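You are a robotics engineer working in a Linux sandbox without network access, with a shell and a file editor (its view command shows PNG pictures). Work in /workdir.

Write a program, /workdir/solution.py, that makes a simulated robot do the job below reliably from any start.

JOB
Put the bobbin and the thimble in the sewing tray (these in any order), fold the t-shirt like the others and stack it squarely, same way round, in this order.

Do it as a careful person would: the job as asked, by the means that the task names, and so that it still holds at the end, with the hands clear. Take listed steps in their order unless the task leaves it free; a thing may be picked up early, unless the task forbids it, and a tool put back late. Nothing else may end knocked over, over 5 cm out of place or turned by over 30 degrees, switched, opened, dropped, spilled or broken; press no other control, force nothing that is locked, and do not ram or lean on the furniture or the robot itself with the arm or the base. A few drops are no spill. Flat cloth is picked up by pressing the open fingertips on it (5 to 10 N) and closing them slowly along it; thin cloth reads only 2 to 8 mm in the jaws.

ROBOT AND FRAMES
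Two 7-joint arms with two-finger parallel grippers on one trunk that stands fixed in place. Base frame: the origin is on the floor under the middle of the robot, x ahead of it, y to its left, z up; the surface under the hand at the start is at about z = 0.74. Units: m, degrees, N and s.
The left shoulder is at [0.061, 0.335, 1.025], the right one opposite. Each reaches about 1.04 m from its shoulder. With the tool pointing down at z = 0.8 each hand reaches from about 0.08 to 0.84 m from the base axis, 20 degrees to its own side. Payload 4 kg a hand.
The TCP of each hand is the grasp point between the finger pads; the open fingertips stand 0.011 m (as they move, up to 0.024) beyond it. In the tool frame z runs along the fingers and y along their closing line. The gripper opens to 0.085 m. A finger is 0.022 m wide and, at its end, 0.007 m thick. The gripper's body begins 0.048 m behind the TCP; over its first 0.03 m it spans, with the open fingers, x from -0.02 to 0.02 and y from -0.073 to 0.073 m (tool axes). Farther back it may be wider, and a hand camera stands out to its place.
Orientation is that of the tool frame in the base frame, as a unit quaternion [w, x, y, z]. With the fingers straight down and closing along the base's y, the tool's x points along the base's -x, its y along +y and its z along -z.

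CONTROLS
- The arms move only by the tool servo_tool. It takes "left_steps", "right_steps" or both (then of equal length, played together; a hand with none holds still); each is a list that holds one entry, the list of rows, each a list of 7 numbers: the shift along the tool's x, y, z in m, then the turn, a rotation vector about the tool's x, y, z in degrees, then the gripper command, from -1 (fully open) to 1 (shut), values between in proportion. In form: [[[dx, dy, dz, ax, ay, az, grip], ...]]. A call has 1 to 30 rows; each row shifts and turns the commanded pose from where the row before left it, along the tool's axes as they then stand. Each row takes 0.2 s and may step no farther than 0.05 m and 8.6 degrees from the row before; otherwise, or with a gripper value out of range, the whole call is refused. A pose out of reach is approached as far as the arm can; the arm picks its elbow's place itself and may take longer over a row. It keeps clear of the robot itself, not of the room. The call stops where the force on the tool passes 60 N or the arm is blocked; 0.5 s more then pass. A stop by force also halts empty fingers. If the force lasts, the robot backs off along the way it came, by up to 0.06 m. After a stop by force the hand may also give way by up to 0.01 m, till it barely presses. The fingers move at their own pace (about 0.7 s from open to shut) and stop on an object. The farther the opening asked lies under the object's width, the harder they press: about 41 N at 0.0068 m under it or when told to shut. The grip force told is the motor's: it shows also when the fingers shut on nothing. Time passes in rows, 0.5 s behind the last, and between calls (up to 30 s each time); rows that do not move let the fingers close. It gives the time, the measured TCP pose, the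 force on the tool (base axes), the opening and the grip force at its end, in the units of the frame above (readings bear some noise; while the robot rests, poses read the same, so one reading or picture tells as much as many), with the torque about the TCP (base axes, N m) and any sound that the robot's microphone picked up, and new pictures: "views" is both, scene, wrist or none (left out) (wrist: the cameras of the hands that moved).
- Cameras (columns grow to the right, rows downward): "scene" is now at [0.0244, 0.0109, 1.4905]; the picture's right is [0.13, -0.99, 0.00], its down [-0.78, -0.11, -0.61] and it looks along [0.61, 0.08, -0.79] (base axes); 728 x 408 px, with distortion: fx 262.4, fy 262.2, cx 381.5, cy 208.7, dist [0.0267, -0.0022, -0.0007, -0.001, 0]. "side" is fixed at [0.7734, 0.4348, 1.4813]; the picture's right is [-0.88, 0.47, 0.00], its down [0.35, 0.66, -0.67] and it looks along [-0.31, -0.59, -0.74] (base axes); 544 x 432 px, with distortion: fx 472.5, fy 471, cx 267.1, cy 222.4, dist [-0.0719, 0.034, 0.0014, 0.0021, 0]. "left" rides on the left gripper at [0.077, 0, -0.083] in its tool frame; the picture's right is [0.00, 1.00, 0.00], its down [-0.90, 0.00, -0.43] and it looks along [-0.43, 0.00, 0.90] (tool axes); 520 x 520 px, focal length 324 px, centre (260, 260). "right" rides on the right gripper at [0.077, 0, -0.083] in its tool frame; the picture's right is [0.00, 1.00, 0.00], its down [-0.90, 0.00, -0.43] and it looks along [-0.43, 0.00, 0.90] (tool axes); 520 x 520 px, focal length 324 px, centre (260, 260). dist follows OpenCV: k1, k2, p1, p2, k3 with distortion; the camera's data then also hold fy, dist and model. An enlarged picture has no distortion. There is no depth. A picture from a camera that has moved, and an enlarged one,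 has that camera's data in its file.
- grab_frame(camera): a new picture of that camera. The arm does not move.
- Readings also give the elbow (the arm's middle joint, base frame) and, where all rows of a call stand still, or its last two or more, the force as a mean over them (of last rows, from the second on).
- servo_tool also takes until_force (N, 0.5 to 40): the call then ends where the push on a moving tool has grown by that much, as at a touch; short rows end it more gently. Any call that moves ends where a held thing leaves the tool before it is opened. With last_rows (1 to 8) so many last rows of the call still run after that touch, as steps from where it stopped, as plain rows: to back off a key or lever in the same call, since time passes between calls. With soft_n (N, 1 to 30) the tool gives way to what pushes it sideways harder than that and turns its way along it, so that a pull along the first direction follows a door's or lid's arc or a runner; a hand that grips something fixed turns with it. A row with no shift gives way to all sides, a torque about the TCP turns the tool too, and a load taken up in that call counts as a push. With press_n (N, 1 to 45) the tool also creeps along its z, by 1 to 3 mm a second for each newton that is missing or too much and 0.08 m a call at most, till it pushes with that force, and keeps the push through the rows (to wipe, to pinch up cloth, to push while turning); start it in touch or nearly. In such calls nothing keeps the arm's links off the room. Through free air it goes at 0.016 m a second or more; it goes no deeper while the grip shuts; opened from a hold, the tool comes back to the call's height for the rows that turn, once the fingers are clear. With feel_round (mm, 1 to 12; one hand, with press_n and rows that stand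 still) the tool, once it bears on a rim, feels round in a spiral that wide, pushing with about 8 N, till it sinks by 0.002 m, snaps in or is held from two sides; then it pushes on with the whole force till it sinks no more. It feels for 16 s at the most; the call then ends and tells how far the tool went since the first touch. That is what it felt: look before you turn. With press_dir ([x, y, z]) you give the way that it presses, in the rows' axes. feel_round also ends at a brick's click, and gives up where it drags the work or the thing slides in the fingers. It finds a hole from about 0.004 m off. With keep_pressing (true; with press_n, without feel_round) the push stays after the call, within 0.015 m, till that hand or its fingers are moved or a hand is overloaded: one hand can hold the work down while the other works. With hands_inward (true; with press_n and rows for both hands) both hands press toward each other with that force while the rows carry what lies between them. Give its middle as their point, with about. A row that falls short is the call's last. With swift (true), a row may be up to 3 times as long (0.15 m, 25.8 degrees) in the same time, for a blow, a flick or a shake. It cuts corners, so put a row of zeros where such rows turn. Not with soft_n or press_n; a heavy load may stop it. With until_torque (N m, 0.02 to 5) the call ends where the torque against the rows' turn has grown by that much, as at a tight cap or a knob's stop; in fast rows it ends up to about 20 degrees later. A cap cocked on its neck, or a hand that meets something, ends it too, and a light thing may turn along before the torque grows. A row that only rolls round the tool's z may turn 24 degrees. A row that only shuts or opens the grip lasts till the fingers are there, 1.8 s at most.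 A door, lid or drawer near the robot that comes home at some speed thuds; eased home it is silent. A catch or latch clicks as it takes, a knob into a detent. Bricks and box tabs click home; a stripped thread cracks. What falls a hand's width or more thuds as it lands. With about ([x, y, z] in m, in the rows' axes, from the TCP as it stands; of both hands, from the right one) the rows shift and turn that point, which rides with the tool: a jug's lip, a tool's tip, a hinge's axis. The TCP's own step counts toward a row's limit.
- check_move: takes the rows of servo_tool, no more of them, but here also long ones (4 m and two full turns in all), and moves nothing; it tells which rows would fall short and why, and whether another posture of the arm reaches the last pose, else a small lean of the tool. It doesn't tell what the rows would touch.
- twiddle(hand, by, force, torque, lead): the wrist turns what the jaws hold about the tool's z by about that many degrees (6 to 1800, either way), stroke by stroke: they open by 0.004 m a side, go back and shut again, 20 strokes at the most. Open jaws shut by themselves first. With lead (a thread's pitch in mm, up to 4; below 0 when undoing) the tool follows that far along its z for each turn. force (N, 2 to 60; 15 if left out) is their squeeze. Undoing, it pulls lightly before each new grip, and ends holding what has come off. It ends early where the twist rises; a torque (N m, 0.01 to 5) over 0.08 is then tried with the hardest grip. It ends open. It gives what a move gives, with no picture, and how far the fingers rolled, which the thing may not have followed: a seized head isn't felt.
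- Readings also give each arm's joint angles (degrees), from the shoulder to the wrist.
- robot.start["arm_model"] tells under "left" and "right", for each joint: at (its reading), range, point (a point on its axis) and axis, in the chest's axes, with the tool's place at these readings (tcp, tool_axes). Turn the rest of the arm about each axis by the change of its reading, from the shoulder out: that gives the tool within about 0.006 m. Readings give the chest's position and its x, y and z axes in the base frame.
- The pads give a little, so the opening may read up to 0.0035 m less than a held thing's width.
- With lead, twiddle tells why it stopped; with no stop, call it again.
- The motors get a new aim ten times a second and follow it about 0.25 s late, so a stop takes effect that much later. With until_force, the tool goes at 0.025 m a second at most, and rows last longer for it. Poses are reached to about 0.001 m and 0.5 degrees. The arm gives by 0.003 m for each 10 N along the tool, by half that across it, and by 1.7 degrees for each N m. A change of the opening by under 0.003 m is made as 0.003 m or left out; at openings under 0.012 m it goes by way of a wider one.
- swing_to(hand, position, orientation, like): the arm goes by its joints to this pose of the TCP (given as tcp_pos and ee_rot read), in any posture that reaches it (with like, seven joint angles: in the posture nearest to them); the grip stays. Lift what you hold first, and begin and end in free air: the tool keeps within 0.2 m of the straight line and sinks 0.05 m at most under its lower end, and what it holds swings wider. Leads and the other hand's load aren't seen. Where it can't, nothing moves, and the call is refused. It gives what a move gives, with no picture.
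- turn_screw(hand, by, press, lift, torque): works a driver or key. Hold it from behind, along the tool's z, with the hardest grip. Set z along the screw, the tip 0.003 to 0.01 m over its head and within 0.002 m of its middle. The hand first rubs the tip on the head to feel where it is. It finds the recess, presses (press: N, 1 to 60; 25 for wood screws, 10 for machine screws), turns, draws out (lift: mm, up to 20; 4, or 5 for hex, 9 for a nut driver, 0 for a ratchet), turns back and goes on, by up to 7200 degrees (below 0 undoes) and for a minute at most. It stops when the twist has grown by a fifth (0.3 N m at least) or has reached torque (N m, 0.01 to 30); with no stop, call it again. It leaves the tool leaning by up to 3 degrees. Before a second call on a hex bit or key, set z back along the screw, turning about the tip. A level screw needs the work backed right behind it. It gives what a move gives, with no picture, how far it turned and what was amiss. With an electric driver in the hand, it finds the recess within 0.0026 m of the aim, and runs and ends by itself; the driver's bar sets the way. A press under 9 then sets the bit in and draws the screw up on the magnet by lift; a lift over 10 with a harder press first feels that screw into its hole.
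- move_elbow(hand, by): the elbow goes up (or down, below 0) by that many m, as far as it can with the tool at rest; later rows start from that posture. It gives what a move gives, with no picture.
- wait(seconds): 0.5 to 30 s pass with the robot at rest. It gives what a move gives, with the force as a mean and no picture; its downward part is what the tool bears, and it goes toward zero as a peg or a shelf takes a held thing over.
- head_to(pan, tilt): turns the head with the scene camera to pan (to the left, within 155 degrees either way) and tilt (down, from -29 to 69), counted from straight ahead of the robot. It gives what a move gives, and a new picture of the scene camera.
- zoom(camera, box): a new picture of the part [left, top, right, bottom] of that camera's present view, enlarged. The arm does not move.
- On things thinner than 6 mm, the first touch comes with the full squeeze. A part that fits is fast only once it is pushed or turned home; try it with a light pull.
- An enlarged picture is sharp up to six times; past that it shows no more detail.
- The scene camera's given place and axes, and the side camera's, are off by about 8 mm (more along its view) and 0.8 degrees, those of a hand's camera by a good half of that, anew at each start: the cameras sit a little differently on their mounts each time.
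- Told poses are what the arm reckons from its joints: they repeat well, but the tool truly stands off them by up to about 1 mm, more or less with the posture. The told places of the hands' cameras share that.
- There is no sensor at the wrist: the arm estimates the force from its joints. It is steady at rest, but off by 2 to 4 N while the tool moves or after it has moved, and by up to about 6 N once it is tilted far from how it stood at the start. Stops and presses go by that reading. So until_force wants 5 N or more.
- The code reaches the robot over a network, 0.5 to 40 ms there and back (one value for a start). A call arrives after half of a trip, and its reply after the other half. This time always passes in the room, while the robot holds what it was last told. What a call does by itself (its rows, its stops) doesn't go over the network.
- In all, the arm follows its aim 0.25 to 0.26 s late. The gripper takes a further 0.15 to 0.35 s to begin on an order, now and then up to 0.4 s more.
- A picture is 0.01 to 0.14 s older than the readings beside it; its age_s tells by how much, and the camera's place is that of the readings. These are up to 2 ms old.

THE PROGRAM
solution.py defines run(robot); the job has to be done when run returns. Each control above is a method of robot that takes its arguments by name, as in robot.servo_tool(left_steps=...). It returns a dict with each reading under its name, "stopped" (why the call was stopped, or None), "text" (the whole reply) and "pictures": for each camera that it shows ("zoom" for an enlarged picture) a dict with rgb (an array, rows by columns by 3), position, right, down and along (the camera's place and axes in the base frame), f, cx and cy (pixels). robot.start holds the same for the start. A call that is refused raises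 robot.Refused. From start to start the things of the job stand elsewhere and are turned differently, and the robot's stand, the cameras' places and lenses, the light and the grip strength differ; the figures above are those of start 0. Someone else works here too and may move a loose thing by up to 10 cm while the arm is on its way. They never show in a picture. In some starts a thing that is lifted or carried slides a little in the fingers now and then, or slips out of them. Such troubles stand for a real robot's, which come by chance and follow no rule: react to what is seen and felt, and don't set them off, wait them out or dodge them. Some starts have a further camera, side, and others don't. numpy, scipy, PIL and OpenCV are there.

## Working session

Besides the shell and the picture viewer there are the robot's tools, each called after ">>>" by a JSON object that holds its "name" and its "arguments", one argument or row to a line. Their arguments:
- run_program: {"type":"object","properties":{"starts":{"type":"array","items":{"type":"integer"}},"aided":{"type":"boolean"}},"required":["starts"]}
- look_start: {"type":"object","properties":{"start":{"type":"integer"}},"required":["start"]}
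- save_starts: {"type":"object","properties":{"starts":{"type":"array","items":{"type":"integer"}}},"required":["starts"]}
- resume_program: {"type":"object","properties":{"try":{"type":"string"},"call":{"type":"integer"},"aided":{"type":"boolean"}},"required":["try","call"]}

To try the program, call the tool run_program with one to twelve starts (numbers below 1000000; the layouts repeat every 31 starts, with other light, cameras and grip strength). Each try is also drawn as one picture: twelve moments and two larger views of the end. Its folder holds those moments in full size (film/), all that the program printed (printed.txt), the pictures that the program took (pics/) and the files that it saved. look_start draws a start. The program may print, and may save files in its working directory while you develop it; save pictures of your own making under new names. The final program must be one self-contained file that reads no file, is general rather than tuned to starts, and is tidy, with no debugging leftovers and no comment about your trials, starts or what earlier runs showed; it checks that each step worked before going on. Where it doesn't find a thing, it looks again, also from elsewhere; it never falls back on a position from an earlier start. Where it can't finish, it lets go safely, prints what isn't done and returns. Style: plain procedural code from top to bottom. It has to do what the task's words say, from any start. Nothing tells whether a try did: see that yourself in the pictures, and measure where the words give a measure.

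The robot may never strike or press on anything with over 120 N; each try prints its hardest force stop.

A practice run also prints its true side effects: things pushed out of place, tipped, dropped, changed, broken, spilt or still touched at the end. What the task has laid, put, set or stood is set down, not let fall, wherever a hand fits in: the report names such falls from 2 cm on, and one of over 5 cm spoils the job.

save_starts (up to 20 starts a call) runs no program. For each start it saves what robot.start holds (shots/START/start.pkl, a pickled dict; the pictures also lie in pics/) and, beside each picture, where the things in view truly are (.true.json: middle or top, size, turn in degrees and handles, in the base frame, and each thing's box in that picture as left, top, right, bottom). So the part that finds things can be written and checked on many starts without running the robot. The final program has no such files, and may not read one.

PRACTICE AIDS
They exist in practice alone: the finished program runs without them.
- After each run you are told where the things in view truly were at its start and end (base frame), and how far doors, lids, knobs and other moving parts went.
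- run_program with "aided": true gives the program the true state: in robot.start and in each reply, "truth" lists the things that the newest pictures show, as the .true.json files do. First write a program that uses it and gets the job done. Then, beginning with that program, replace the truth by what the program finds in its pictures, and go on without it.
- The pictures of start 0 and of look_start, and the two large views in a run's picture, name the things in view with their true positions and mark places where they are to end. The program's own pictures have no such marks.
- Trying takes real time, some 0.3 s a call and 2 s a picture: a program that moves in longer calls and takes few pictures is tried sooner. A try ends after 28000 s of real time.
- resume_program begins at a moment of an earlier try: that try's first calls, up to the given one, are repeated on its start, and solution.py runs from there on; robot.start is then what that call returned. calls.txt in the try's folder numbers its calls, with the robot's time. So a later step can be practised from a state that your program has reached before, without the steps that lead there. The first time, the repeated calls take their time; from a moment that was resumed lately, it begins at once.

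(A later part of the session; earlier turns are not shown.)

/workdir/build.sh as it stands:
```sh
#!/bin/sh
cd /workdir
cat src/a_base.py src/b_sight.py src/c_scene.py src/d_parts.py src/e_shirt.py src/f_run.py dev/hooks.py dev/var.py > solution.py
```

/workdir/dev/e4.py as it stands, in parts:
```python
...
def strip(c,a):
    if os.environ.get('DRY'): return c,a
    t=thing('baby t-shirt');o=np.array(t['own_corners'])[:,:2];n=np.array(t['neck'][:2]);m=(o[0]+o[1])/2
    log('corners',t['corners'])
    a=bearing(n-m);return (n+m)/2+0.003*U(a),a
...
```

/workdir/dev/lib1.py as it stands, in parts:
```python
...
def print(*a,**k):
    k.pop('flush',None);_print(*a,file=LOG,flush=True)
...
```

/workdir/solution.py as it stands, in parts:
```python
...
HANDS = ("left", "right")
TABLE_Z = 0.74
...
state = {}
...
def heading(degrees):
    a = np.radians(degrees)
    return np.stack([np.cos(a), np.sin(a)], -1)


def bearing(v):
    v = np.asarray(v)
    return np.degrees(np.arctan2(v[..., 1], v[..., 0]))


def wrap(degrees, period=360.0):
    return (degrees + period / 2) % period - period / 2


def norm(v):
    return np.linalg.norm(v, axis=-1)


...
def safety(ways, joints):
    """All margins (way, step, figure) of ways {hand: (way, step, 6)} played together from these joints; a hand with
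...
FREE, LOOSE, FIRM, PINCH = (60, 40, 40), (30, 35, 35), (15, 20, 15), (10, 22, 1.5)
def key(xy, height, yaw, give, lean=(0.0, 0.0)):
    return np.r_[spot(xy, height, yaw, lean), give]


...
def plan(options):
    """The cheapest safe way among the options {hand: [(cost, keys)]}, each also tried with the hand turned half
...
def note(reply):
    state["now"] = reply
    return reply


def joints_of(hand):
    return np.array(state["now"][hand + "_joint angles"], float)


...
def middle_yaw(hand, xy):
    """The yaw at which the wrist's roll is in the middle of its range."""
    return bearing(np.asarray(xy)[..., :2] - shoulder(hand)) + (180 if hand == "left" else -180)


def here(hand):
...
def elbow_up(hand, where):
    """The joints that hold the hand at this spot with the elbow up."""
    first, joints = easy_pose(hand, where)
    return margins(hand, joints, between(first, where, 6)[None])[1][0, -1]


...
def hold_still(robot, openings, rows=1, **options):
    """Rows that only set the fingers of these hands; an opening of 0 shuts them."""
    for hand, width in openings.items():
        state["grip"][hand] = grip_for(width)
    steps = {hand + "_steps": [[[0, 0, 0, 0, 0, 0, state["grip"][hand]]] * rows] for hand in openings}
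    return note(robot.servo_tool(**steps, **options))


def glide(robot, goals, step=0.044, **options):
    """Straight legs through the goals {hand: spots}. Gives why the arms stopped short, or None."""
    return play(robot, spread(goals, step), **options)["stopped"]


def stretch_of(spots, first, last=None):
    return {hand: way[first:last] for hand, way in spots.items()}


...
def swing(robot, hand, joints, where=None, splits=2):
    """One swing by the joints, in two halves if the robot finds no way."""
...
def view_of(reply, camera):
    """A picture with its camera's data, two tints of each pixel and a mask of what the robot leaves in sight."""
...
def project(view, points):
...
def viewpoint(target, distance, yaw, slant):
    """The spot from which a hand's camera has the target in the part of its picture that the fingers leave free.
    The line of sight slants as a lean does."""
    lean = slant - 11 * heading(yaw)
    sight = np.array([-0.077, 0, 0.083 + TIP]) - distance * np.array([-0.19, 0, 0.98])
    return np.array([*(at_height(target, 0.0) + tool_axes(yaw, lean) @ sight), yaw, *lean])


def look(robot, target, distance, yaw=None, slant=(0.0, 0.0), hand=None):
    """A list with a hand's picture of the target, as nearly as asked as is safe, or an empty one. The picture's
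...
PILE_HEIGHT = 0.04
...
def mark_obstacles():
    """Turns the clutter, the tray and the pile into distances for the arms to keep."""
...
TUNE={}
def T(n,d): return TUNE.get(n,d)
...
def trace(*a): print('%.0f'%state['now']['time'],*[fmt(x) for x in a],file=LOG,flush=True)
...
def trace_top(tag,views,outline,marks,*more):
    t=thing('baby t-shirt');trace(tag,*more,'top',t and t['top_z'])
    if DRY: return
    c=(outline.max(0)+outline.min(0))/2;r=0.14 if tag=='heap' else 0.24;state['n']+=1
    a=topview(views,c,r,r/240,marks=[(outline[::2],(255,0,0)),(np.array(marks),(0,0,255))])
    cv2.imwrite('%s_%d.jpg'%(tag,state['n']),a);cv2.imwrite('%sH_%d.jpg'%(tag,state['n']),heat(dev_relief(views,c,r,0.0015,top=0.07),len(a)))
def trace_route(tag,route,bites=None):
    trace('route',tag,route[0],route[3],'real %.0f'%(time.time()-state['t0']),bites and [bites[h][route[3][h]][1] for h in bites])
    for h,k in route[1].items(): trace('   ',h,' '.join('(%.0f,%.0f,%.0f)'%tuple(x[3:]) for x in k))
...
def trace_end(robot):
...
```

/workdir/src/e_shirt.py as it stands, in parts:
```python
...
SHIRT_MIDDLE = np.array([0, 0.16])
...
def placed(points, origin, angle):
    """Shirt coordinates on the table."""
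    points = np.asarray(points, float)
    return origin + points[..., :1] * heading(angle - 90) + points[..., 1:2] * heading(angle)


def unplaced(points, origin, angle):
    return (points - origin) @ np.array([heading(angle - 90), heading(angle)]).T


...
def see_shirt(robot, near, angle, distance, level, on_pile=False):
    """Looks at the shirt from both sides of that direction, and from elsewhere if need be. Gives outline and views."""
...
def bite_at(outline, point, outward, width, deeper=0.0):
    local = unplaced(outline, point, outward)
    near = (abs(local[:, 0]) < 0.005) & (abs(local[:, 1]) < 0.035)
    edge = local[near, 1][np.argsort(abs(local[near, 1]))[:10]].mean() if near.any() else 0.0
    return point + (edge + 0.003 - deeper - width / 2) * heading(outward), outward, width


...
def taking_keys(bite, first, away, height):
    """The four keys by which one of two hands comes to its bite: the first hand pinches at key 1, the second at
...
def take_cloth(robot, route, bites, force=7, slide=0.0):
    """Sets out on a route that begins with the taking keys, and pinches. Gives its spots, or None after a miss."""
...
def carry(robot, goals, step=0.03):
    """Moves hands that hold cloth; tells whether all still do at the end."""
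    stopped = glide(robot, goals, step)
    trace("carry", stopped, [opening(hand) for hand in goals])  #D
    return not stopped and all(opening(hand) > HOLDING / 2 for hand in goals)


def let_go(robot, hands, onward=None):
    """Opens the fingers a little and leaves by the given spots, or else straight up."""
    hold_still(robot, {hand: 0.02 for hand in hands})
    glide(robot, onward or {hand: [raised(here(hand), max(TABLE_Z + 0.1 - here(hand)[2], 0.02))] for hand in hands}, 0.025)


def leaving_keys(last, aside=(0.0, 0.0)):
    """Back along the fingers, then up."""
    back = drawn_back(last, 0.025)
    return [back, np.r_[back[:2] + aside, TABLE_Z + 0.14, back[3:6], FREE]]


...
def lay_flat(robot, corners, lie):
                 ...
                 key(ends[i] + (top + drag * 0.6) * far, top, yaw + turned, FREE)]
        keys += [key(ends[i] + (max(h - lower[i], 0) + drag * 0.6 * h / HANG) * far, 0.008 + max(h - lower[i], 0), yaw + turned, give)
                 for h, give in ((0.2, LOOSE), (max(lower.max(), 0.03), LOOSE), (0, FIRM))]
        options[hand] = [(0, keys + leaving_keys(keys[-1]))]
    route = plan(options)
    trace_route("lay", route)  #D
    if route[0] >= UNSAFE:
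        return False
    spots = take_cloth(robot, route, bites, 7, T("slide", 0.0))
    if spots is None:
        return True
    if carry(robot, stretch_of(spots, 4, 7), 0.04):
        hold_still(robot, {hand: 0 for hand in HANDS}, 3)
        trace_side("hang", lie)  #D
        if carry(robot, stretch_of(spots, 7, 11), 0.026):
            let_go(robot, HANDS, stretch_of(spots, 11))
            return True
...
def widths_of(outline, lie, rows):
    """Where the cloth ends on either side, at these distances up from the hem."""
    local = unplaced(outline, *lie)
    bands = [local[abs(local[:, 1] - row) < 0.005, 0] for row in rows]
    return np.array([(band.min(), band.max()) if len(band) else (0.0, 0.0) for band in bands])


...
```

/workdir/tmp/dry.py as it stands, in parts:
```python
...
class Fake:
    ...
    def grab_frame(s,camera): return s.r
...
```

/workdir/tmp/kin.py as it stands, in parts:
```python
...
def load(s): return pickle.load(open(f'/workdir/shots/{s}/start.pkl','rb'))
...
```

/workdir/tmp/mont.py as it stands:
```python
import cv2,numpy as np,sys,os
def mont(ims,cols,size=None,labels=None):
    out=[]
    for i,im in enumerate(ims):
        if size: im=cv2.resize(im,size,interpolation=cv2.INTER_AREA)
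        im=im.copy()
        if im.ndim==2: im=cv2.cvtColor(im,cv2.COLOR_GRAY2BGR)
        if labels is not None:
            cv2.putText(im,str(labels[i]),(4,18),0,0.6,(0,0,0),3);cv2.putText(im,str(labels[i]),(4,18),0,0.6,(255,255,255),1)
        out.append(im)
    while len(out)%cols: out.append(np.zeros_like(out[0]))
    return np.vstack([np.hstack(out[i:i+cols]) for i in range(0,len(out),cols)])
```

```bash
cd /workdir && sed -n 24,82p dev/e4.py | cut -c1-330; ls runs/017_start24 runs/016_start24 runs/018_start24 | tr '\n' ' '; for r in runs/01[678]_*; do echo $r $(grep -i -m1 "variant\|^.* V \|TUNE" $r/log.txt | cut -c1-200); done
```

```text
def strip(c,a):
    if os.environ.get('DRY'): return c,a
    t=thing('baby t-shirt');o=np.array(t['own_corners'])[:,:2];n=np.array(t['neck'][:2]);m=(o[0]+o[1])/2
    log('corners',t['corners'])
    a=bearing(n-m);return (n+m)/2+0.003*U(a),a
def cross(robot,c,a,s0,s1,z1,t=0.058,w=0.026,t1=35):
    F=frame(c,a);d=U(a)*np.sign(s1-s0);y=a-90;top=0.115
    sgs={'left':-1,'right':1} if s0<s1 else {'left':1,'right':-1}
    K,S=take_two({h:F(sg*t,s0) for h,sg in sgs.items()},{h:y for h in sgs})
    for h,sg in sgs.items():
        p,e=F(sg*t,s0),F(sg*t,s1)
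        K[h]+=[spot(p+(e-p)*0.2,top*0.62,y),spot(p+(e-p)*0.5,top,y,-0.3*t1*d),spot(p+(e-p)*0.82,top*0.55+z1,y,-0.8*t1*d),spot(e,z1,y,-t1*d)]
        K[h].append(back(K[h][-1],0.03));K[h].append(spot(K[h][-1][:2]+sg*0.03*U(a-90),0.13,y,-t1*d*0.5));S[h]+=[MID,MID,MID,END,END,FREE]
    K,Q=best_flip(K,np.array([S[h] for h in K]),'cross')
    do_two(robot,K,Q,w)
    move(robot,step=0.025,**part(K,4,8));side(robot,'h3',c);hold_still(robot,{h:0.022 for h in K});move(robot,**part(K,8))
def carry(robot,c,a,s0,t,dyaw,w,force,L,pile,pa,kind):
    F=frame(c,a);inw=-U(a)*np.sign(s0-0.16);u=U(pa);v=U(pa+90)
    rot=wrap(pa-(a+180));sgs={'left':1,'right':-1};Y={h:a-90+sg*dyaw*np.sign(s0-0.16) for h,sg in sgs.items()}
    K,S=take_two({h:F(sg*t,s0) for h,sg in sgs.items()},Y)
    for h,sg in sgs.items():
        p=F(sg*t,s0);y=Y[h];m=F(0,s0)+inw*min(L*0.7,0.2)
        q=lambda along,z,lean=0:spot(pile+along*u+sg*t*v,0.04+z,y+rot,-lean*u)
        k=[spot(p+inw*L*0.2,L*0.5,y),spot(m+sg*t*U(a-90),L+0.02,y)]
        first=pile+(0.075 if kind=='Z' else -0.085)*u
        for f in(0.33,0.66): k.append(spot(m+(first-m)*f+sg*t*U(a-90+rot*f),L+0.07,y+rot*f))
        if kind=='Z': k+=[q(0.085,L+0.02),q(0.06,L-0.03),q(-0.075,L-0.155),q(0.01,0.085,15),q(0.068,0.022,30)]
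        else: k+=[q(-0.09,L+0.025),q(-0.075,L-0.012),q(-0.025,L*0.68,10),q(0.03,L*0.38,20),q(0.068,0.022,30)]
        K[h]+=k+[q(0.072,0.05,20),q(0.04,0.13)+[*(sg*0.03*v),0,0,0,0]];S[h]+=[MID]*8+[END,END,FREE]
    K,Q=best_flip(K,np.array([S[h] for h in K]),'carry')
    do_two(robot,K,Q,w,force)
    move(robot,step=0.03,**part(K,4,6));side(robot,'h4',(here('left')+here('right'))/2,0.42,0.76+L/2)
    move(robot,step=0.03,**part(K,6,9));side(robot,'h5',(here('left')+here('right'))/2,0.42,0.8+L/2)
    log('held',[opening(h) for h in HANDS])
    move(robot,step=0.02,**part(K,9,13));side(robot,'h6',pile,0.35);hold_still(robot,{h:0.026 for h in K});move(robot,**part(K,13))
def experiment(robot):
    xbegin(robot)
    v=VAR[robot.start['pictures']['scene']['f']]
    log('variant',v)
    a=88;c=np.array([0.46,-0.145])
    first_lay(robot,a,c)
    c,a,o=fit(c,a);F=frame(c,a)
    ts=[-0.014,-0.025,-0.035,-0.014,-0.025,-0.014,-0.025,0.0][v]
    t1=[45,45,45,30,45,45,30,45][v]
    hk=[0.3,0.3,0.3,0.3,0.5,0.5,0.5,0.3][v]
    side_fold(robot,c,a,o,-1,ts,0.052,hk,t1,0.011)
    side_fold(robot,c,a,o,1,ts,0.052,hk,t1,0.016)
    snap(robot,c,'s2')
    c,a=strip(c,a)
    pile=np.array([0.621,-0.421]);pa=5
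    mode='44441154'[v]
    if mode=='4': cross(robot,c,a,0.014,0.285,0.016);snap(robot,c,'s3')
    if mode=='5': cross(robot,c,a,0.288,0.02,0.018);snap(robot,c,'s3')
    s0,t,dyaw,w,force=[(0.295,0.06,0,0.04,7),(0.285,0.06,0,0.03,10),(0.285,0.06,-45,0.04,8),(0.29,0.06,45,0.05,8),(0.288,0.06,0,0.03,7),(0.285,0.06,-45,0.04,7),(0.015,0.058,45,0.04,8),(0.29,0.06,0,0.055,8)][v]
    carry(robot,c,a,s0,t,dyaw,w,force,0.29 if mode=='1' else 0.15,pile,pa,'Z' if mode=='1' else 'U')
    goto(robot,left=spot([0.45,0.1],0.3,90),right=spot(pile-[0.08,-0.03],0.28,-25))
    hold_still(robot,{'right':0.085},views='wrist')
    if not os.environ.get('DRY'): cv2.imwrite('s4.png',ortho(state['now']['pictures']['right'],pile,0.16,0.0007,0.79))
    side(robot,'s4',pile,0.3);own('end')
runs/016_start24: calls.txt film film.png h-1_side.png h1_side.png h3_side.png h4_side.png h5_side.png log.txt pics printed.txt s0.png s0_side.png s2.png s2_side.png s3.png s3_side.png s4.png s4_side.png solution.py  runs/017_start24: calls.txt film film.png h3_side.png h4_side.png h5_side.png h6_side.png log.txt pics printed.txt s0.png s0_side.png s2.png s2_side.png s3.png s3_side.png s4.png s4_side.png solution.py  runs/018_start24: calls.txt f0.png f1.png f2.png film film.png log.txt p00_0_01.png p01_0_04.png p02_0_07.png p03_0_10.png p04_0_13.png p05_0_16.png p06_0_19.png p07_0_02.png p08_0_05.png p09_0_08.png p10_0_11.png p11_0_14.png p12_0_17.png p13_0_20.png p14_0_03.png p15_0_06.png p16_0_09.png p17_0_12.png p18_0_15.png p19_0_18.png pics printed.txt solution.py runs/016_start117 variant 3
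runs/016_start148 variant 4
runs/016_start179 variant 5
runs/016_start210 variant 6
runs/016_start24 variant 0
runs/016_start241 variant 7
runs/016_start55 variant 1
runs/016_start86 variant 2
runs/017_start117 variant 3
runs/017_start148 variant 4
runs/017_start179 variant 5
runs/017_start210 variant 6
runs/017_start24 variant 0
runs/017_start241 variant 7
runs/017_start55 variant 1
runs/017_start86 variant 2
runs/018_start117 variant 3
runs/018_start148 variant 4
runs/018_start179 variant 5
runs/018_start24 variant 0
runs/018_start55 variant 1
runs/018_start86 variant 2
```

```bash
cd /workdir && python3 - <<'E'
import sys; sys.path.insert(0,'tmp')
from mont import *
import glob
ims=[];lab=[]
for s in (24,117,148,210):
    for p in ('s3_side','h5_side','h6_side','s4_side','s4'):
        f=f'runs/017_start{s}/{p}.png'
        im=cv2.imread(f) if os.path.exists(f) else np.zeros((9,9,3),np.uint8)
        ims.append(cv2.resize(im,(320,320)));lab.append(f'{s} {p}')
cv2.imwrite('tmp/a.png',mont(ims,5,None,lab))
E
```

```text
(no output)
```

View /workdir/tmp/a.png

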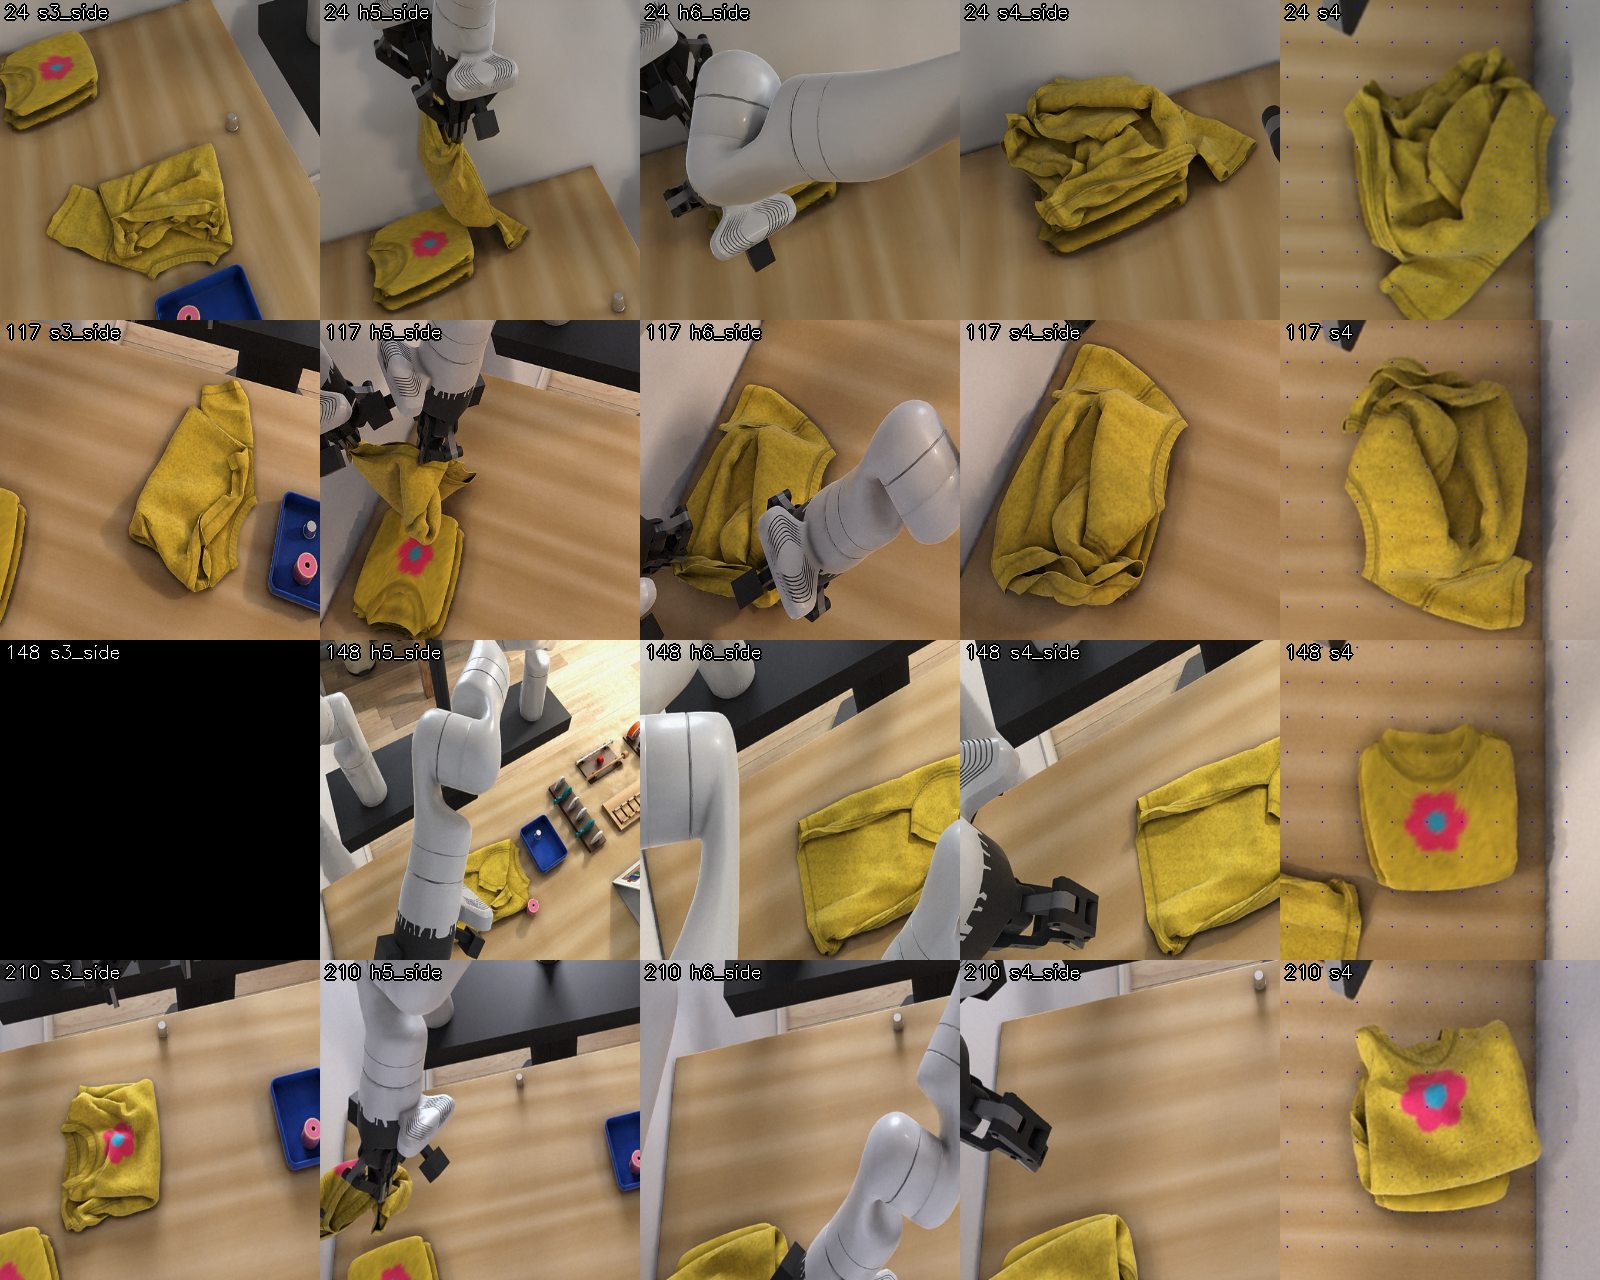

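```bash
cd /workdir && grep -n "" runs/020_start179/calls.txt | sed -n '1,3p' | cut -c1-200; awk '{print}' runs/020_start179/calls.txt | cut -c1-110 | grep -n " 19[0-9]\.\| 20[0-9]\.\| 29[0-9]\.\| 30[0-9]\." | head -20
```

```text
1:1 11.2 s swing_to
2:2 19.9 s swing_to
3:3 20.6 s servo_tool
75:75 195.4 s swing_to
76:76 196.9 s servo_tool
77:77 197.8 s swing_to
78:78 200.5 s swing_to
79:79 201.2 s servo_tool
109:109 293.7 s swing_to
110:110 295.4 s servo_tool
111:111 296.3 s swing_to
112:112 298.9 s swing_to
113:113 299.7 s servo_tool
```

```bash
cd /workdir && sed -i 's/T("slide", 0.0)/T("slide", 0.014)/' src/e_shirt.py && cat > dev/exp.py <<'E'

def strip_of(outline, lie):
    rows = np.arange(0.03, 0.28, 0.01)
    middle = np.polyfit(rows, widths_of(outline, lie, rows).mean(1), 1)
    lie = placed((middle[1], 0), *lie), lie[1] - np.degrees(middle[0])
    local = unplaced(outline, *lie)
    ends = local[abs(abs(local[:, 0]) - 0.05) < 0.008, 1]
    hem, top = np.median(ends[ends < 0.15]), np.median(ends[ends > 0.15])
    trace("strip", lie, hem, top)
    return (placed((0, hem), *lie), lie[1]), top - hem


def fold_across(robot, lie, outline, length, from_hem):
    start, end = (0.0, length - T("short", 0.045)) if from_hem else (length, T("short", 0.0))
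    onward = heading(lie[1]) * (1 if from_hem else -1)
    options, bites = {}, {}
    far = "right" if from_hem else "left"
    for hand in HANDS:
        side = 1 if hand == far else -1
        if T("swap", 0): side = -side
        half = T("half", 0.052)
        bite = bite_at(outline, placed((side * half, start), *lie), bearing(-onward), T("w2", 0.03), T("deeper", 0.0))
        bites[hand] = [bite]
        keys = taking_keys(bite, hand == "left", side * heading(lie[1] - 90), 0.008)
        a, b = bite[0], placed((side * half, end), *lie)
        yaw, top, lean = keys[0][3], T("top", 0.11), -T("lean2", 35) * onward
        keys += [key(a + (b - a) * 0.2, top * 0.62, yaw, LOOSE), key(a + (b - a) * 0.5, top, yaw, LOOSE, 0.3 * lean),
                 key(a + (b - a) * 0.82, top * 0.55 + 0.02, yaw, LOOSE, 0.8 * lean), key(b, T("low2", 0.026), yaw, FIRM, lean)]
        options[hand] = [(0, keys + leaving_keys(keys[-1]))]
    route = plan(options)
    trace_route("across", route, bites)
    spots = take_cloth(robot, route, bites, 7, T("slide2", 0.0))
    if spots is None:
        return False
    done = carry(robot, stretch_of(spots, 4, 8), 0.025)
    let_go(robot, HANDS, stretch_of(spots, 8) if done else None)
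    return done


def bundle_of(outline, lie):
    local = unplaced(outline, *lie)
    low, high = local[:, 1].min(), local[:, 1].max()
    rows = np.arange(low + 0.03, high - 0.03, 0.01)
    widths = widths_of(outline, lie, rows)
    middle = np.polyfit(rows, widths.mean(1), 1)
    trace("bundle", low, high, widths.T[:, ::3], middle)
    return (placed((np.polyval(middle, (low + high) / 2), (low + high) / 2), *lie), lie[1] - np.degrees(middle[0])), high - low


def stack_one(robot, box, length, outline, flip):
    """box: centre and direction of the open end"""
    centre, angle, size = state["pile"]
    turned = wrap(angle - box[1] - 180 * flip)
    bite = bite_at(outline, box[0] - length / 2 * heading(box[1]), box[1] + 180, T("w3", 0.045), T("deep3", 0.0))
    keys = taking_keys(bite, True, np.zeros(2), 0.012)[:3]
    yaw, hang = keys[0][3], length - T("take", 0.015)
    above = box[0] + T("over", 0.06) * heading(box[1])
    land, end = T("land", 0.08), T("end", -0.068)
    first = centre + land * heading(angle)

    def on_pile(along, height, give, lean=0.0):
        return key(centre + along * heading(angle), PILE_HEIGHT + height, yaw + turned, give, lean * heading(angle))

    lean = T("lean3", 45)
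    keys += [key(bite[0] + 0.035 * heading(box[1]), 0.085, yaw, LOOSE), key(above, hang + 0.015, yaw, LOOSE)]
    keys += [key(above + (first - above) * share, hang + 0.075, yaw + turned * share, FREE) for share in (0.2, 0.6)]
    keys += [on_pile(land, hang + 0.03, LOOSE), on_pile(land - 0.008, hang, LOOSE, 5)]
    keys += [on_pile(land + (end - land) * np.sin(np.radians(a)), T("low3", 0.016) + (hang - T("low3", 0.016)) * np.cos(np.radians(a)) ** T("pow", 1.2), LOOSE if a < 90 else FIRM, lean * a / 90) for a in (30, 60, 90)]
    hand = "right"
    route = plan({hand: [(0, keys + leaving_keys(keys[-1]))]})
    trace_route("stack1", route)
    spots = take_cloth(robot, route, {hand: [bite]}, T("force", 8), T("slide3", 0.0))
    if spots is None:
        return False
    done = carry(robot, stretch_of(spots, 3, 8))
    hold_still(robot, {hand: 0}, 3)
    trace_side("held", None)
    done = done and carry(robot, stretch_of(spots, 8, 12), 0.02)
    hold_still(robot, {hand: T("open3", 0.035)})
    glide(robot, stretch_of(spots, 12), 0.025)
    return done


def trace_side(tag,lie):
    robot=state['robot'];hs=[h for h in HANDS if state['grip'][h]>0.99];c=np.mean([here(h)[:3] for h in hs],0)-[0,0,0.08]
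    for cam in state.get('cams',('scene',)):
        v=view_of(robot.grab_frame(camera=cam)|{k:state['now'][k] for k in('left_joint angles','right_joint angles')},cam);u=project(v,c);h=0.17*v['lens'][0,0]/norm(c-v['position']);H,W=v['rgb'].shape[:2];h=min(h,H/2-1);u=np.clip(u,[h,h],[W-h,H-h])
        cv2.imwrite('%s_%s.jpg'%(tag,cam),robot.zoom(camera=cam,box=[int(u[0]-h),int(u[1]-h),int(u[0]+h),int(u[1]+h)])['pictures']['zoom']['rgb'][...,::-1])
    o=[h for h in HANDS if h not in hs]
    if o and T('peek',1):
        vs=look(robot,c[:2]+0.0*heading(0),0.42,None,-50*heading(state['table'][0]+90),o[0]) if 0 else []


def resumed(robot, run):
    state.update(pickle.load(open('/workdir/runs/%s/state.pkl' % run, 'rb'))[0])
    state['grip'] = {h: -1.0 for h in HANDS}; note(robot.start); mark_obstacles()
    state['robot'] = robot; state['t0'] = time.time(); state['n'] = 0
    state['cams'] = ('side', 'scene') if os.path.exists('/workdir/runs/%s/pics/000_side.png' % run) else ('scene',)
    TUNE.update(XT); trace('TUNE', TUNE)


def run(robot):
    try:
        resumed(robot, '020_start179')
        lie = np.array([0.539, -0.313]), 102.0
        outline, views = see_shirt(robot, placed(SHIRT_MIDDLE, *lie), lie[1], 0.4, 0.008)
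        lie, length = strip_of(outline, lie)
        from_hem = T("from_hem", 1)
        fold_across(robot, lie, outline, length, from_hem)
        outline, views = see_shirt(robot, placed((0, 0.24 if from_hem else 0.08), *lie), lie[1], 0.33, 0.013)
        box, size = bundle_of(outline, lie)
        trace_top("bundle", views, outline, [box[0]], box, size)
        box = box[0], box[1] + 180 * (not from_hem)
        stack_one(robot, box, size, outline, from_hem)
        trace_end(robot)
    except Exception: trace(traceback.format_exc()); print("EXC")
E
cat > bx.sh <<'E'
#!/bin/sh
cd /workdir
./build.sh; cat dev/exp.py >> solution.py; echo "XT=$1" >> solution.py
E
chmod +x bx.sh; ./bx.sh "{}"; python3 -m py_compile solution.py
```

```text
(no output)
```

>>> {"name": "resume_program", "arguments": {
  "try": "020_start179",
  "call": 113,
  "aided": true
}}

```text
start 179: the program ran to its end; ended at 399 s after 43 calls; force stops 0; side effects: none; picture: runs/021_start179/film.png
truly, at the start (base frame, m): bobbin middle [0.526, -0.02, 0.759], turned 74.0 degrees; tee tray top [0.482, 0.09, 0.744], turned 0.0 degrees; thimble middle [0.277, -0.133, 0.751], turned -174.0 degrees; baby t-shirt middle [0.555, -0.17, 0.763], its own corners (two of the hem, then the upper outer ends) [[0.618, -0.208, 0.775], [0.469, -0.237, 0.742], [0.524, -0.078, 0.741], [0.634, -0.188, 0.767]], the middle of its top edge [0.628, -0.203, 0.742], 25% lying open; sewing tray middle [0.482, 0.09, 0.754], turned 0.0 degrees; reel divider middle [0.443, 0.24, 0.771], turned 0.0 degrees; end cheek middle [0.405, 0.225, 0.771], turned 0.0 degrees; reel divider middle [0.481, 0.24, 0.771], turned 0.0 degrees; end cheek middle [0.519, 0.225, 0.771], turned 0.0 degrees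; reel divider middle [0.367, 0.24, 0.771], turned 0.0 degrees; reel divider middle [0.557, 0.24, 0.771], turned 0.0 degrees; upright holder middle [0.462, 0.24, 0.747], turned 0.0 degrees; folded baby t-shirt middle [0.621, -0.421, 0.77], turned -85.0 degrees; folded baby t-shirt middle [0.631, -0.414, 0.75], turned -88.0 degrees
truly, at the end (base frame, m): bobbin middle [0.51, 0.089, 0.763], turned 102.0 degrees; tee tray top [0.482, 0.09, 0.744], turned 0.0 degrees; thimble middle [0.456, 0.09, 0.755], turned -116.0 degrees; baby t-shirt middle [0.606, -0.425, 0.797], its own corners (two of the hem, then the upper outer ends) [[0.632, -0.416, 0.782], [0.623, -0.456, 0.782], [0.635, -0.386, 0.796], [0.674, -0.421, 0.781]], the middle of its top edge [0.705, -0.446, 0.782], 32% lying open; folded baby t-shirt middle [0.621, -0.421, 0.77], turned -85.0 degrees; folded baby t-shirt middle [0.631, -0.414, 0.75], turned -88.0 degrees; reel rod middle [0.4, 0.428, 0.764], turned -180.0 degrees; guide bar middle [0.336, 0.425, 0.764], turned -180.0 degrees; rod knob middle [0.368, 0.425, 0.759], turned -180.0 degrees; rod holder middle [0.367, 0.425, 0.752], turned -90.0 degrees; dispenser board middle [0.531, 0.425, 0.75], turned -90.0 degrees; reel divider middle [0.367, 0.24, 0.771], turned 0.0 degrees; reel divider middle [0.443, 0.24, 0.771], turned 0.0 degrees; end cheek middle [0.405, 0.225, 0.771], turned 0.0 degrees; reel divider middle [0.481, 0.24, 0.771], turned 0.0 degrees; upright holder middle [0.462, 0.24, 0.747], turned 0.0 degrees
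```

```bash
cd /workdir; ls runs | tail -2; cut -c1-300 runs/021*/log.txt
```

```text
020_start86
021_start179
300 TUNE {}
308 strip ([ 0.538 -0.313] 101.7) -0.007254 0.329
308 route across 16.28 {'left': 0, 'right': 0} real 10 (-78.34 -78.34)
308     left (9,13,-7) (4,25,1) (13,13,-5) (27,12,-7) (22,8,1) (30,12,3) (33,10,-19) (27,0,-35) (28,2,-35) (38,7,-35)
308     right (-169,-7,1) (-169,-3,1) (-168,-4,1) (-166,-8,-2) (-158,-7,14) (-143,2,7) (-137,-1,-19) (-156,-11,-26) (-156,-11,-28) (-148,-2,-31)
326 pinch left [ 0.498 -0.319  0.748  4.229 25.281  1.049] 0.0026 44
330 pinch right [   0.584   -0.298    0.744 -166.419   -7.8     -1.391] 0.0026 44.2
334 carry None (0.0026 0.0026)
355 bundle 0.1571 0.3358 [[-0.075 -0.078 -0.081 -0.082] [ 0.079  0.074  0.073  0.071]] [-0.067  0.013]
355 bundle ([ 0.487 -0.08 ] 105.5) 0.1787 top 0.777
355 route stack1 4.611 {'right': 0} real 110 None
355     right (-165,1,-3) (-165,0,0) (-164,-1,1) (-164,-1,1) (-164,-1,1) (-148,-2,0) (-117,-1,-1) (-86,-1,-1) (-86,5,2) (-85,16,8) (-86,25,4) (-85,23,3) (-86,24,3) (-85,30,3)
367 pinch right [   0.505   -0.143    0.747 -164.712    0.666    0.205] 0.0038 43.9
373 carry None (0.0035)
378 carry None (0.0035)
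399 END {'name': 'baby t-shirt', 'centre': [0.606, -0.425, 0.797], 'corners': [[0.533, -0.359, 0.803], [0.526, -0.489, 0.819], [0.717, -0.49, 0.778], [0.704, -0.336, 0.783]], 'top_z': 0.828, 'own_corners': [[0.632, -0.416, 0.782], [0.623, -0.456, 0.782], [0.635, -0.386, 0.796], [0.674, -0.421, 0.781
```

```bash
cd /workdir && cat > tmp/x.py <<'E'
import sys; sys.path.insert(0,'/workdir/tmp')
from mont import *
import glob
runs=[r for n in sys.argv[1].split(',') for r in sorted(glob.glob(f'/workdir/runs/{n}_*'),key=lambda r:int(r.split('start')[-1]))]
pats=sys.argv[2].split(',');sz=int(sys.argv[3]);ims=[];lab=[]
for r in runs:
  for p in pats:
    fs=sorted(glob.glob(f'{r}/{p}.jpg'),key=os.path.getmtime)
    ims.append(cv2.resize(cv2.imread(fs[-1]),(sz,sz),interpolation=cv2.INTER_AREA) if fs else np.zeros((sz,sz,3),np.uint8));lab.append(r.split('/')[-1].replace('start','')+' '+p.strip('_*') if p==pats[0] else '')
cv2.imwrite('/workdir/tmp/a.png',mont(ims,int(sys.argv[4]) if len(sys.argv)>4 else len(pats),None,lab))
E
python3 tmp/x.py 021 'bundle_*,bundleH*,held_scene,held_side,end,endH,endO' 360 4
```

```text
(no output)
```

View /workdir/tmp/a.png

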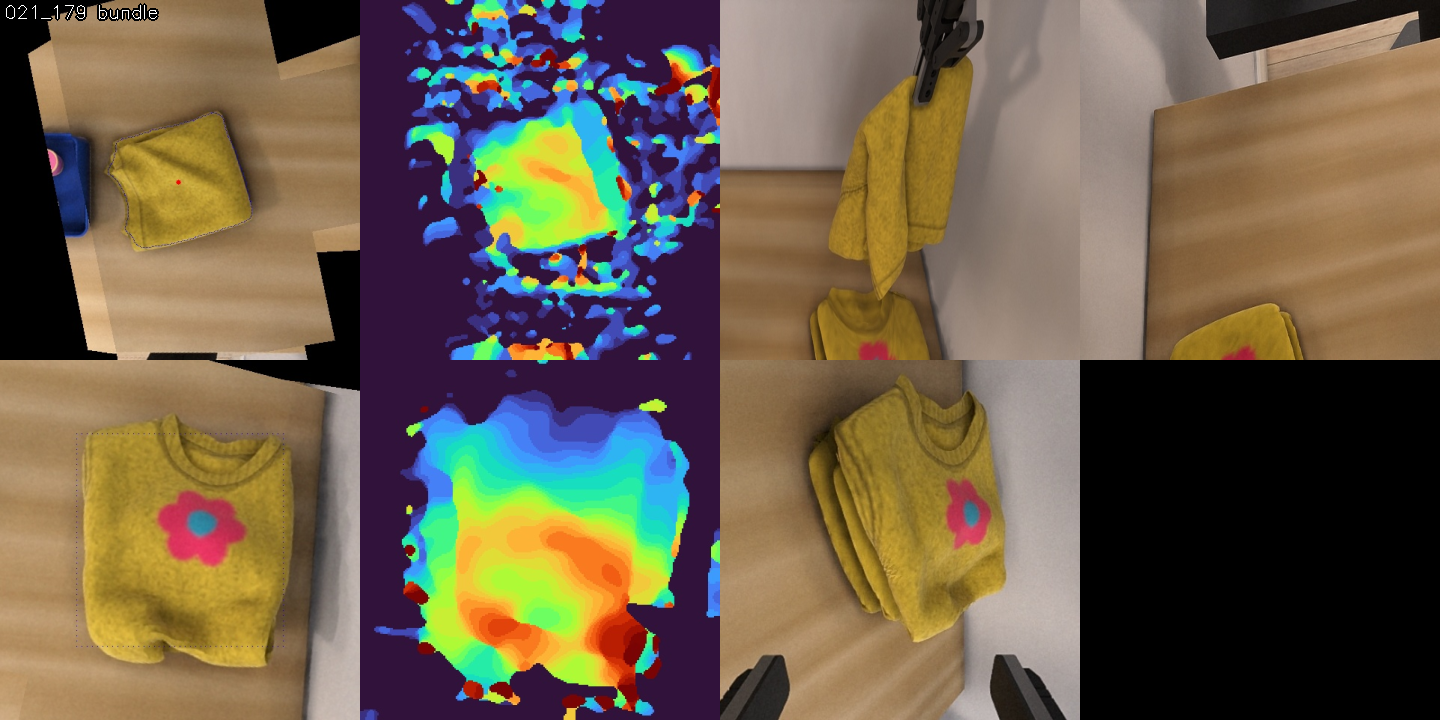

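```bash
cd /workdir && python3 - <<'E'
s=open('dev/exp.py').read()
a=s.index('def trace_side');b=s.index('def resumed')
s=s[:a]+'''def peek(tag):
    robot=state['robot'];c=here('right')[:3]-[0,0,0.07]
    if not T('peek',1): return
    if 'peeked' not in state:
        state['peeked']=1
        d=-heading(state['pile'][1]+100);w=viewpoint(np.zeros(2),0.33,bearing(d)+180,62*d);w[:3]+=c-[0,0,TABLE_Z+0.02]
        w[3]=middle_yaw('left',w)+wrap(w[3]-middle_yaw('left',w));j=elbow_up('left',w)
        m=safety({'left':w[None,None]},{'left':j,'right':joints_of('right')})[0].min();trace('peek',w,m)
        if m>-1: swing(robot,'left',j,w)
    cv2.imwrite(tag+'.jpg',hold_still(robot,{'left':0.085},views='wrist')['pictures']['left']['rgb'][...,::-1])


'''+s[b:]
s=s.replace('''    trace_side("held", None)
    done = done and carry(robot, stretch_of(spots, 8, 12), 0.02)
''','''    peek("p0")
    for k in range(8, 12):
        done = done and carry(robot, stretch_of(spots, k, k + 1), 0.02)
        if k > 8: peek("p%d" % (k - 8))
''').replace("state['cams'] =","_ =")
open('dev/exp.py','w').write(s)
E
./bx.sh "{'w3':0.03}"; python3 -m py_compile solution.py
```

```text
(no output)
```

>>> {"name": "resume_program", "arguments": {
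  "try": "020_start179",
  "call": 113
}}

```text
start 179: the program ran to its end; ended at 424 s after 51 calls; force stops 0; side effects: none; picture: runs/022_start179/film.png
truly, at the start (base frame, m): bobbin middle [0.526, -0.02, 0.759], turned 74.0 degrees; tee tray top [0.482, 0.09, 0.744], turned 0.0 degrees; thimble middle [0.277, -0.133, 0.751], turned -174.0 degrees; baby t-shirt middle [0.555, -0.17, 0.763], its own corners (two of the hem, then the upper outer ends) [[0.618, -0.208, 0.775], [0.469, -0.237, 0.742], [0.524, -0.078, 0.741], [0.634, -0.188, 0.767]], the middle of its top edge [0.628, -0.203, 0.742], 25% lying open; sewing tray middle [0.482, 0.09, 0.754], turned 0.0 degrees; reel divider middle [0.443, 0.24, 0.771], turned 0.0 degrees; end cheek middle [0.405, 0.225, 0.771], turned 0.0 degrees; reel divider middle [0.481, 0.24, 0.771], turned 0.0 degrees; end cheek middle [0.519, 0.225, 0.771], turned 0.0 degrees; reel divider middle [0.367, 0.24, 0.771], turned 0.0 degrees; reel divider middle [0.557, 0.24, 0.771], turned 0.0 degrees; upright holder middle [0.462, 0.24, 0.747], turned 0.0 degrees; folded baby t-shirt middle [0.621, -0.421, 0.77], turned -85.0 degrees; folded baby t-shirt middle [0.631, -0.414, 0.75], turned -88.0 degrees
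truly, at the end (base frame, m): bobbin middle [0.51, 0.089, 0.763], turned 102.0 degrees; tee tray top [0.482, 0.09, 0.744], turned 0.0 degrees; thimble middle [0.456, 0.09, 0.755], turned -116.0 degrees; baby t-shirt middle [0.607, -0.421, 0.798], its own corners (two of the hem, then the upper outer ends) [[0.67, -0.387, 0.782], [0.62, -0.484, 0.789], [0.64, -0.395, 0.796], [0.637, -0.447, 0.781]], the middle of its top edge [0.695, -0.445, 0.781], 28% lying open; folded baby t-shirt middle [0.621, -0.421, 0.77], turned -85.0 degrees; folded baby t-shirt middle [0.631, -0.414, 0.75], turned -88.0 degrees; reel rod middle [0.4, 0.428, 0.764], turned -180.0 degrees; guide bar middle [0.336, 0.425, 0.764], turned -180.0 degrees; rod knob middle [0.368, 0.425, 0.759], turned -180.0 degrees; rod holder middle [0.367, 0.425, 0.752], turned -90.0 degrees; dispenser board middle [0.531, 0.425, 0.75], turned -90.0 degrees; reel divider middle [0.367, 0.24, 0.771], turned 0.0 degrees; reel divider middle [0.443, 0.24, 0.771], turned 0.0 degrees; end cheek middle [0.405, 0.225, 0.771], turned 0.0 degrees; reel divider middle [0.481, 0.24, 0.771], turned 0.0 degrees; upright holder middle [0.462, 0.24, 0.747], turned 0.0 degrees
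```

```bash
cd /workdir; grep -v "^[0-9]*     " runs/022*/log.txt | cut -c1-200 ; python3 tmp/x.py 022 'bundle_*,p0,p1,p2,p3,end,endH,endO' 360 4
```

```text
300 TUNE {'w3': 0.03}
309 strip ([ 0.539 -0.313] 101.7) -0.007332 0.3291
309 route across 17.61 {'left': 0, 'right': 0} real 12 (-78.25 -78.25)
328 pinch left [  0.499  -0.32    0.748 184.464  25.504   0.994] 0.0026 44.2
337 pinch right [   0.589   -0.298    0.744 -167.94    -1.266   -0.018] 0.0032 6.5
340 carry None (0.0026 0.0032)
361 bundle 0.1571 0.3288 [[-0.082 -0.084 -0.083 -0.083] [ 0.073  0.072  0.073  0.073]] [ 0.009 -0.007]
361 bundle ([ 0.486 -0.083] 101.2) 0.1717 top None
361 route stack1 4.549 {'right': 0} real 142 None
374 pinch right [   0.5     -0.154    0.746 -168.864    0.103    0.125] 0.0048 44.2
379 carry None (0.0035)
380 peek [  0.646  -0.209   0.923 104.     17.66  -70.832] 0.7407
389 carry None (0.0035)
391 carry None (0.0035)
393 carry None (0.0035)
395 carry None (0.0035)
424 END None real 313
```

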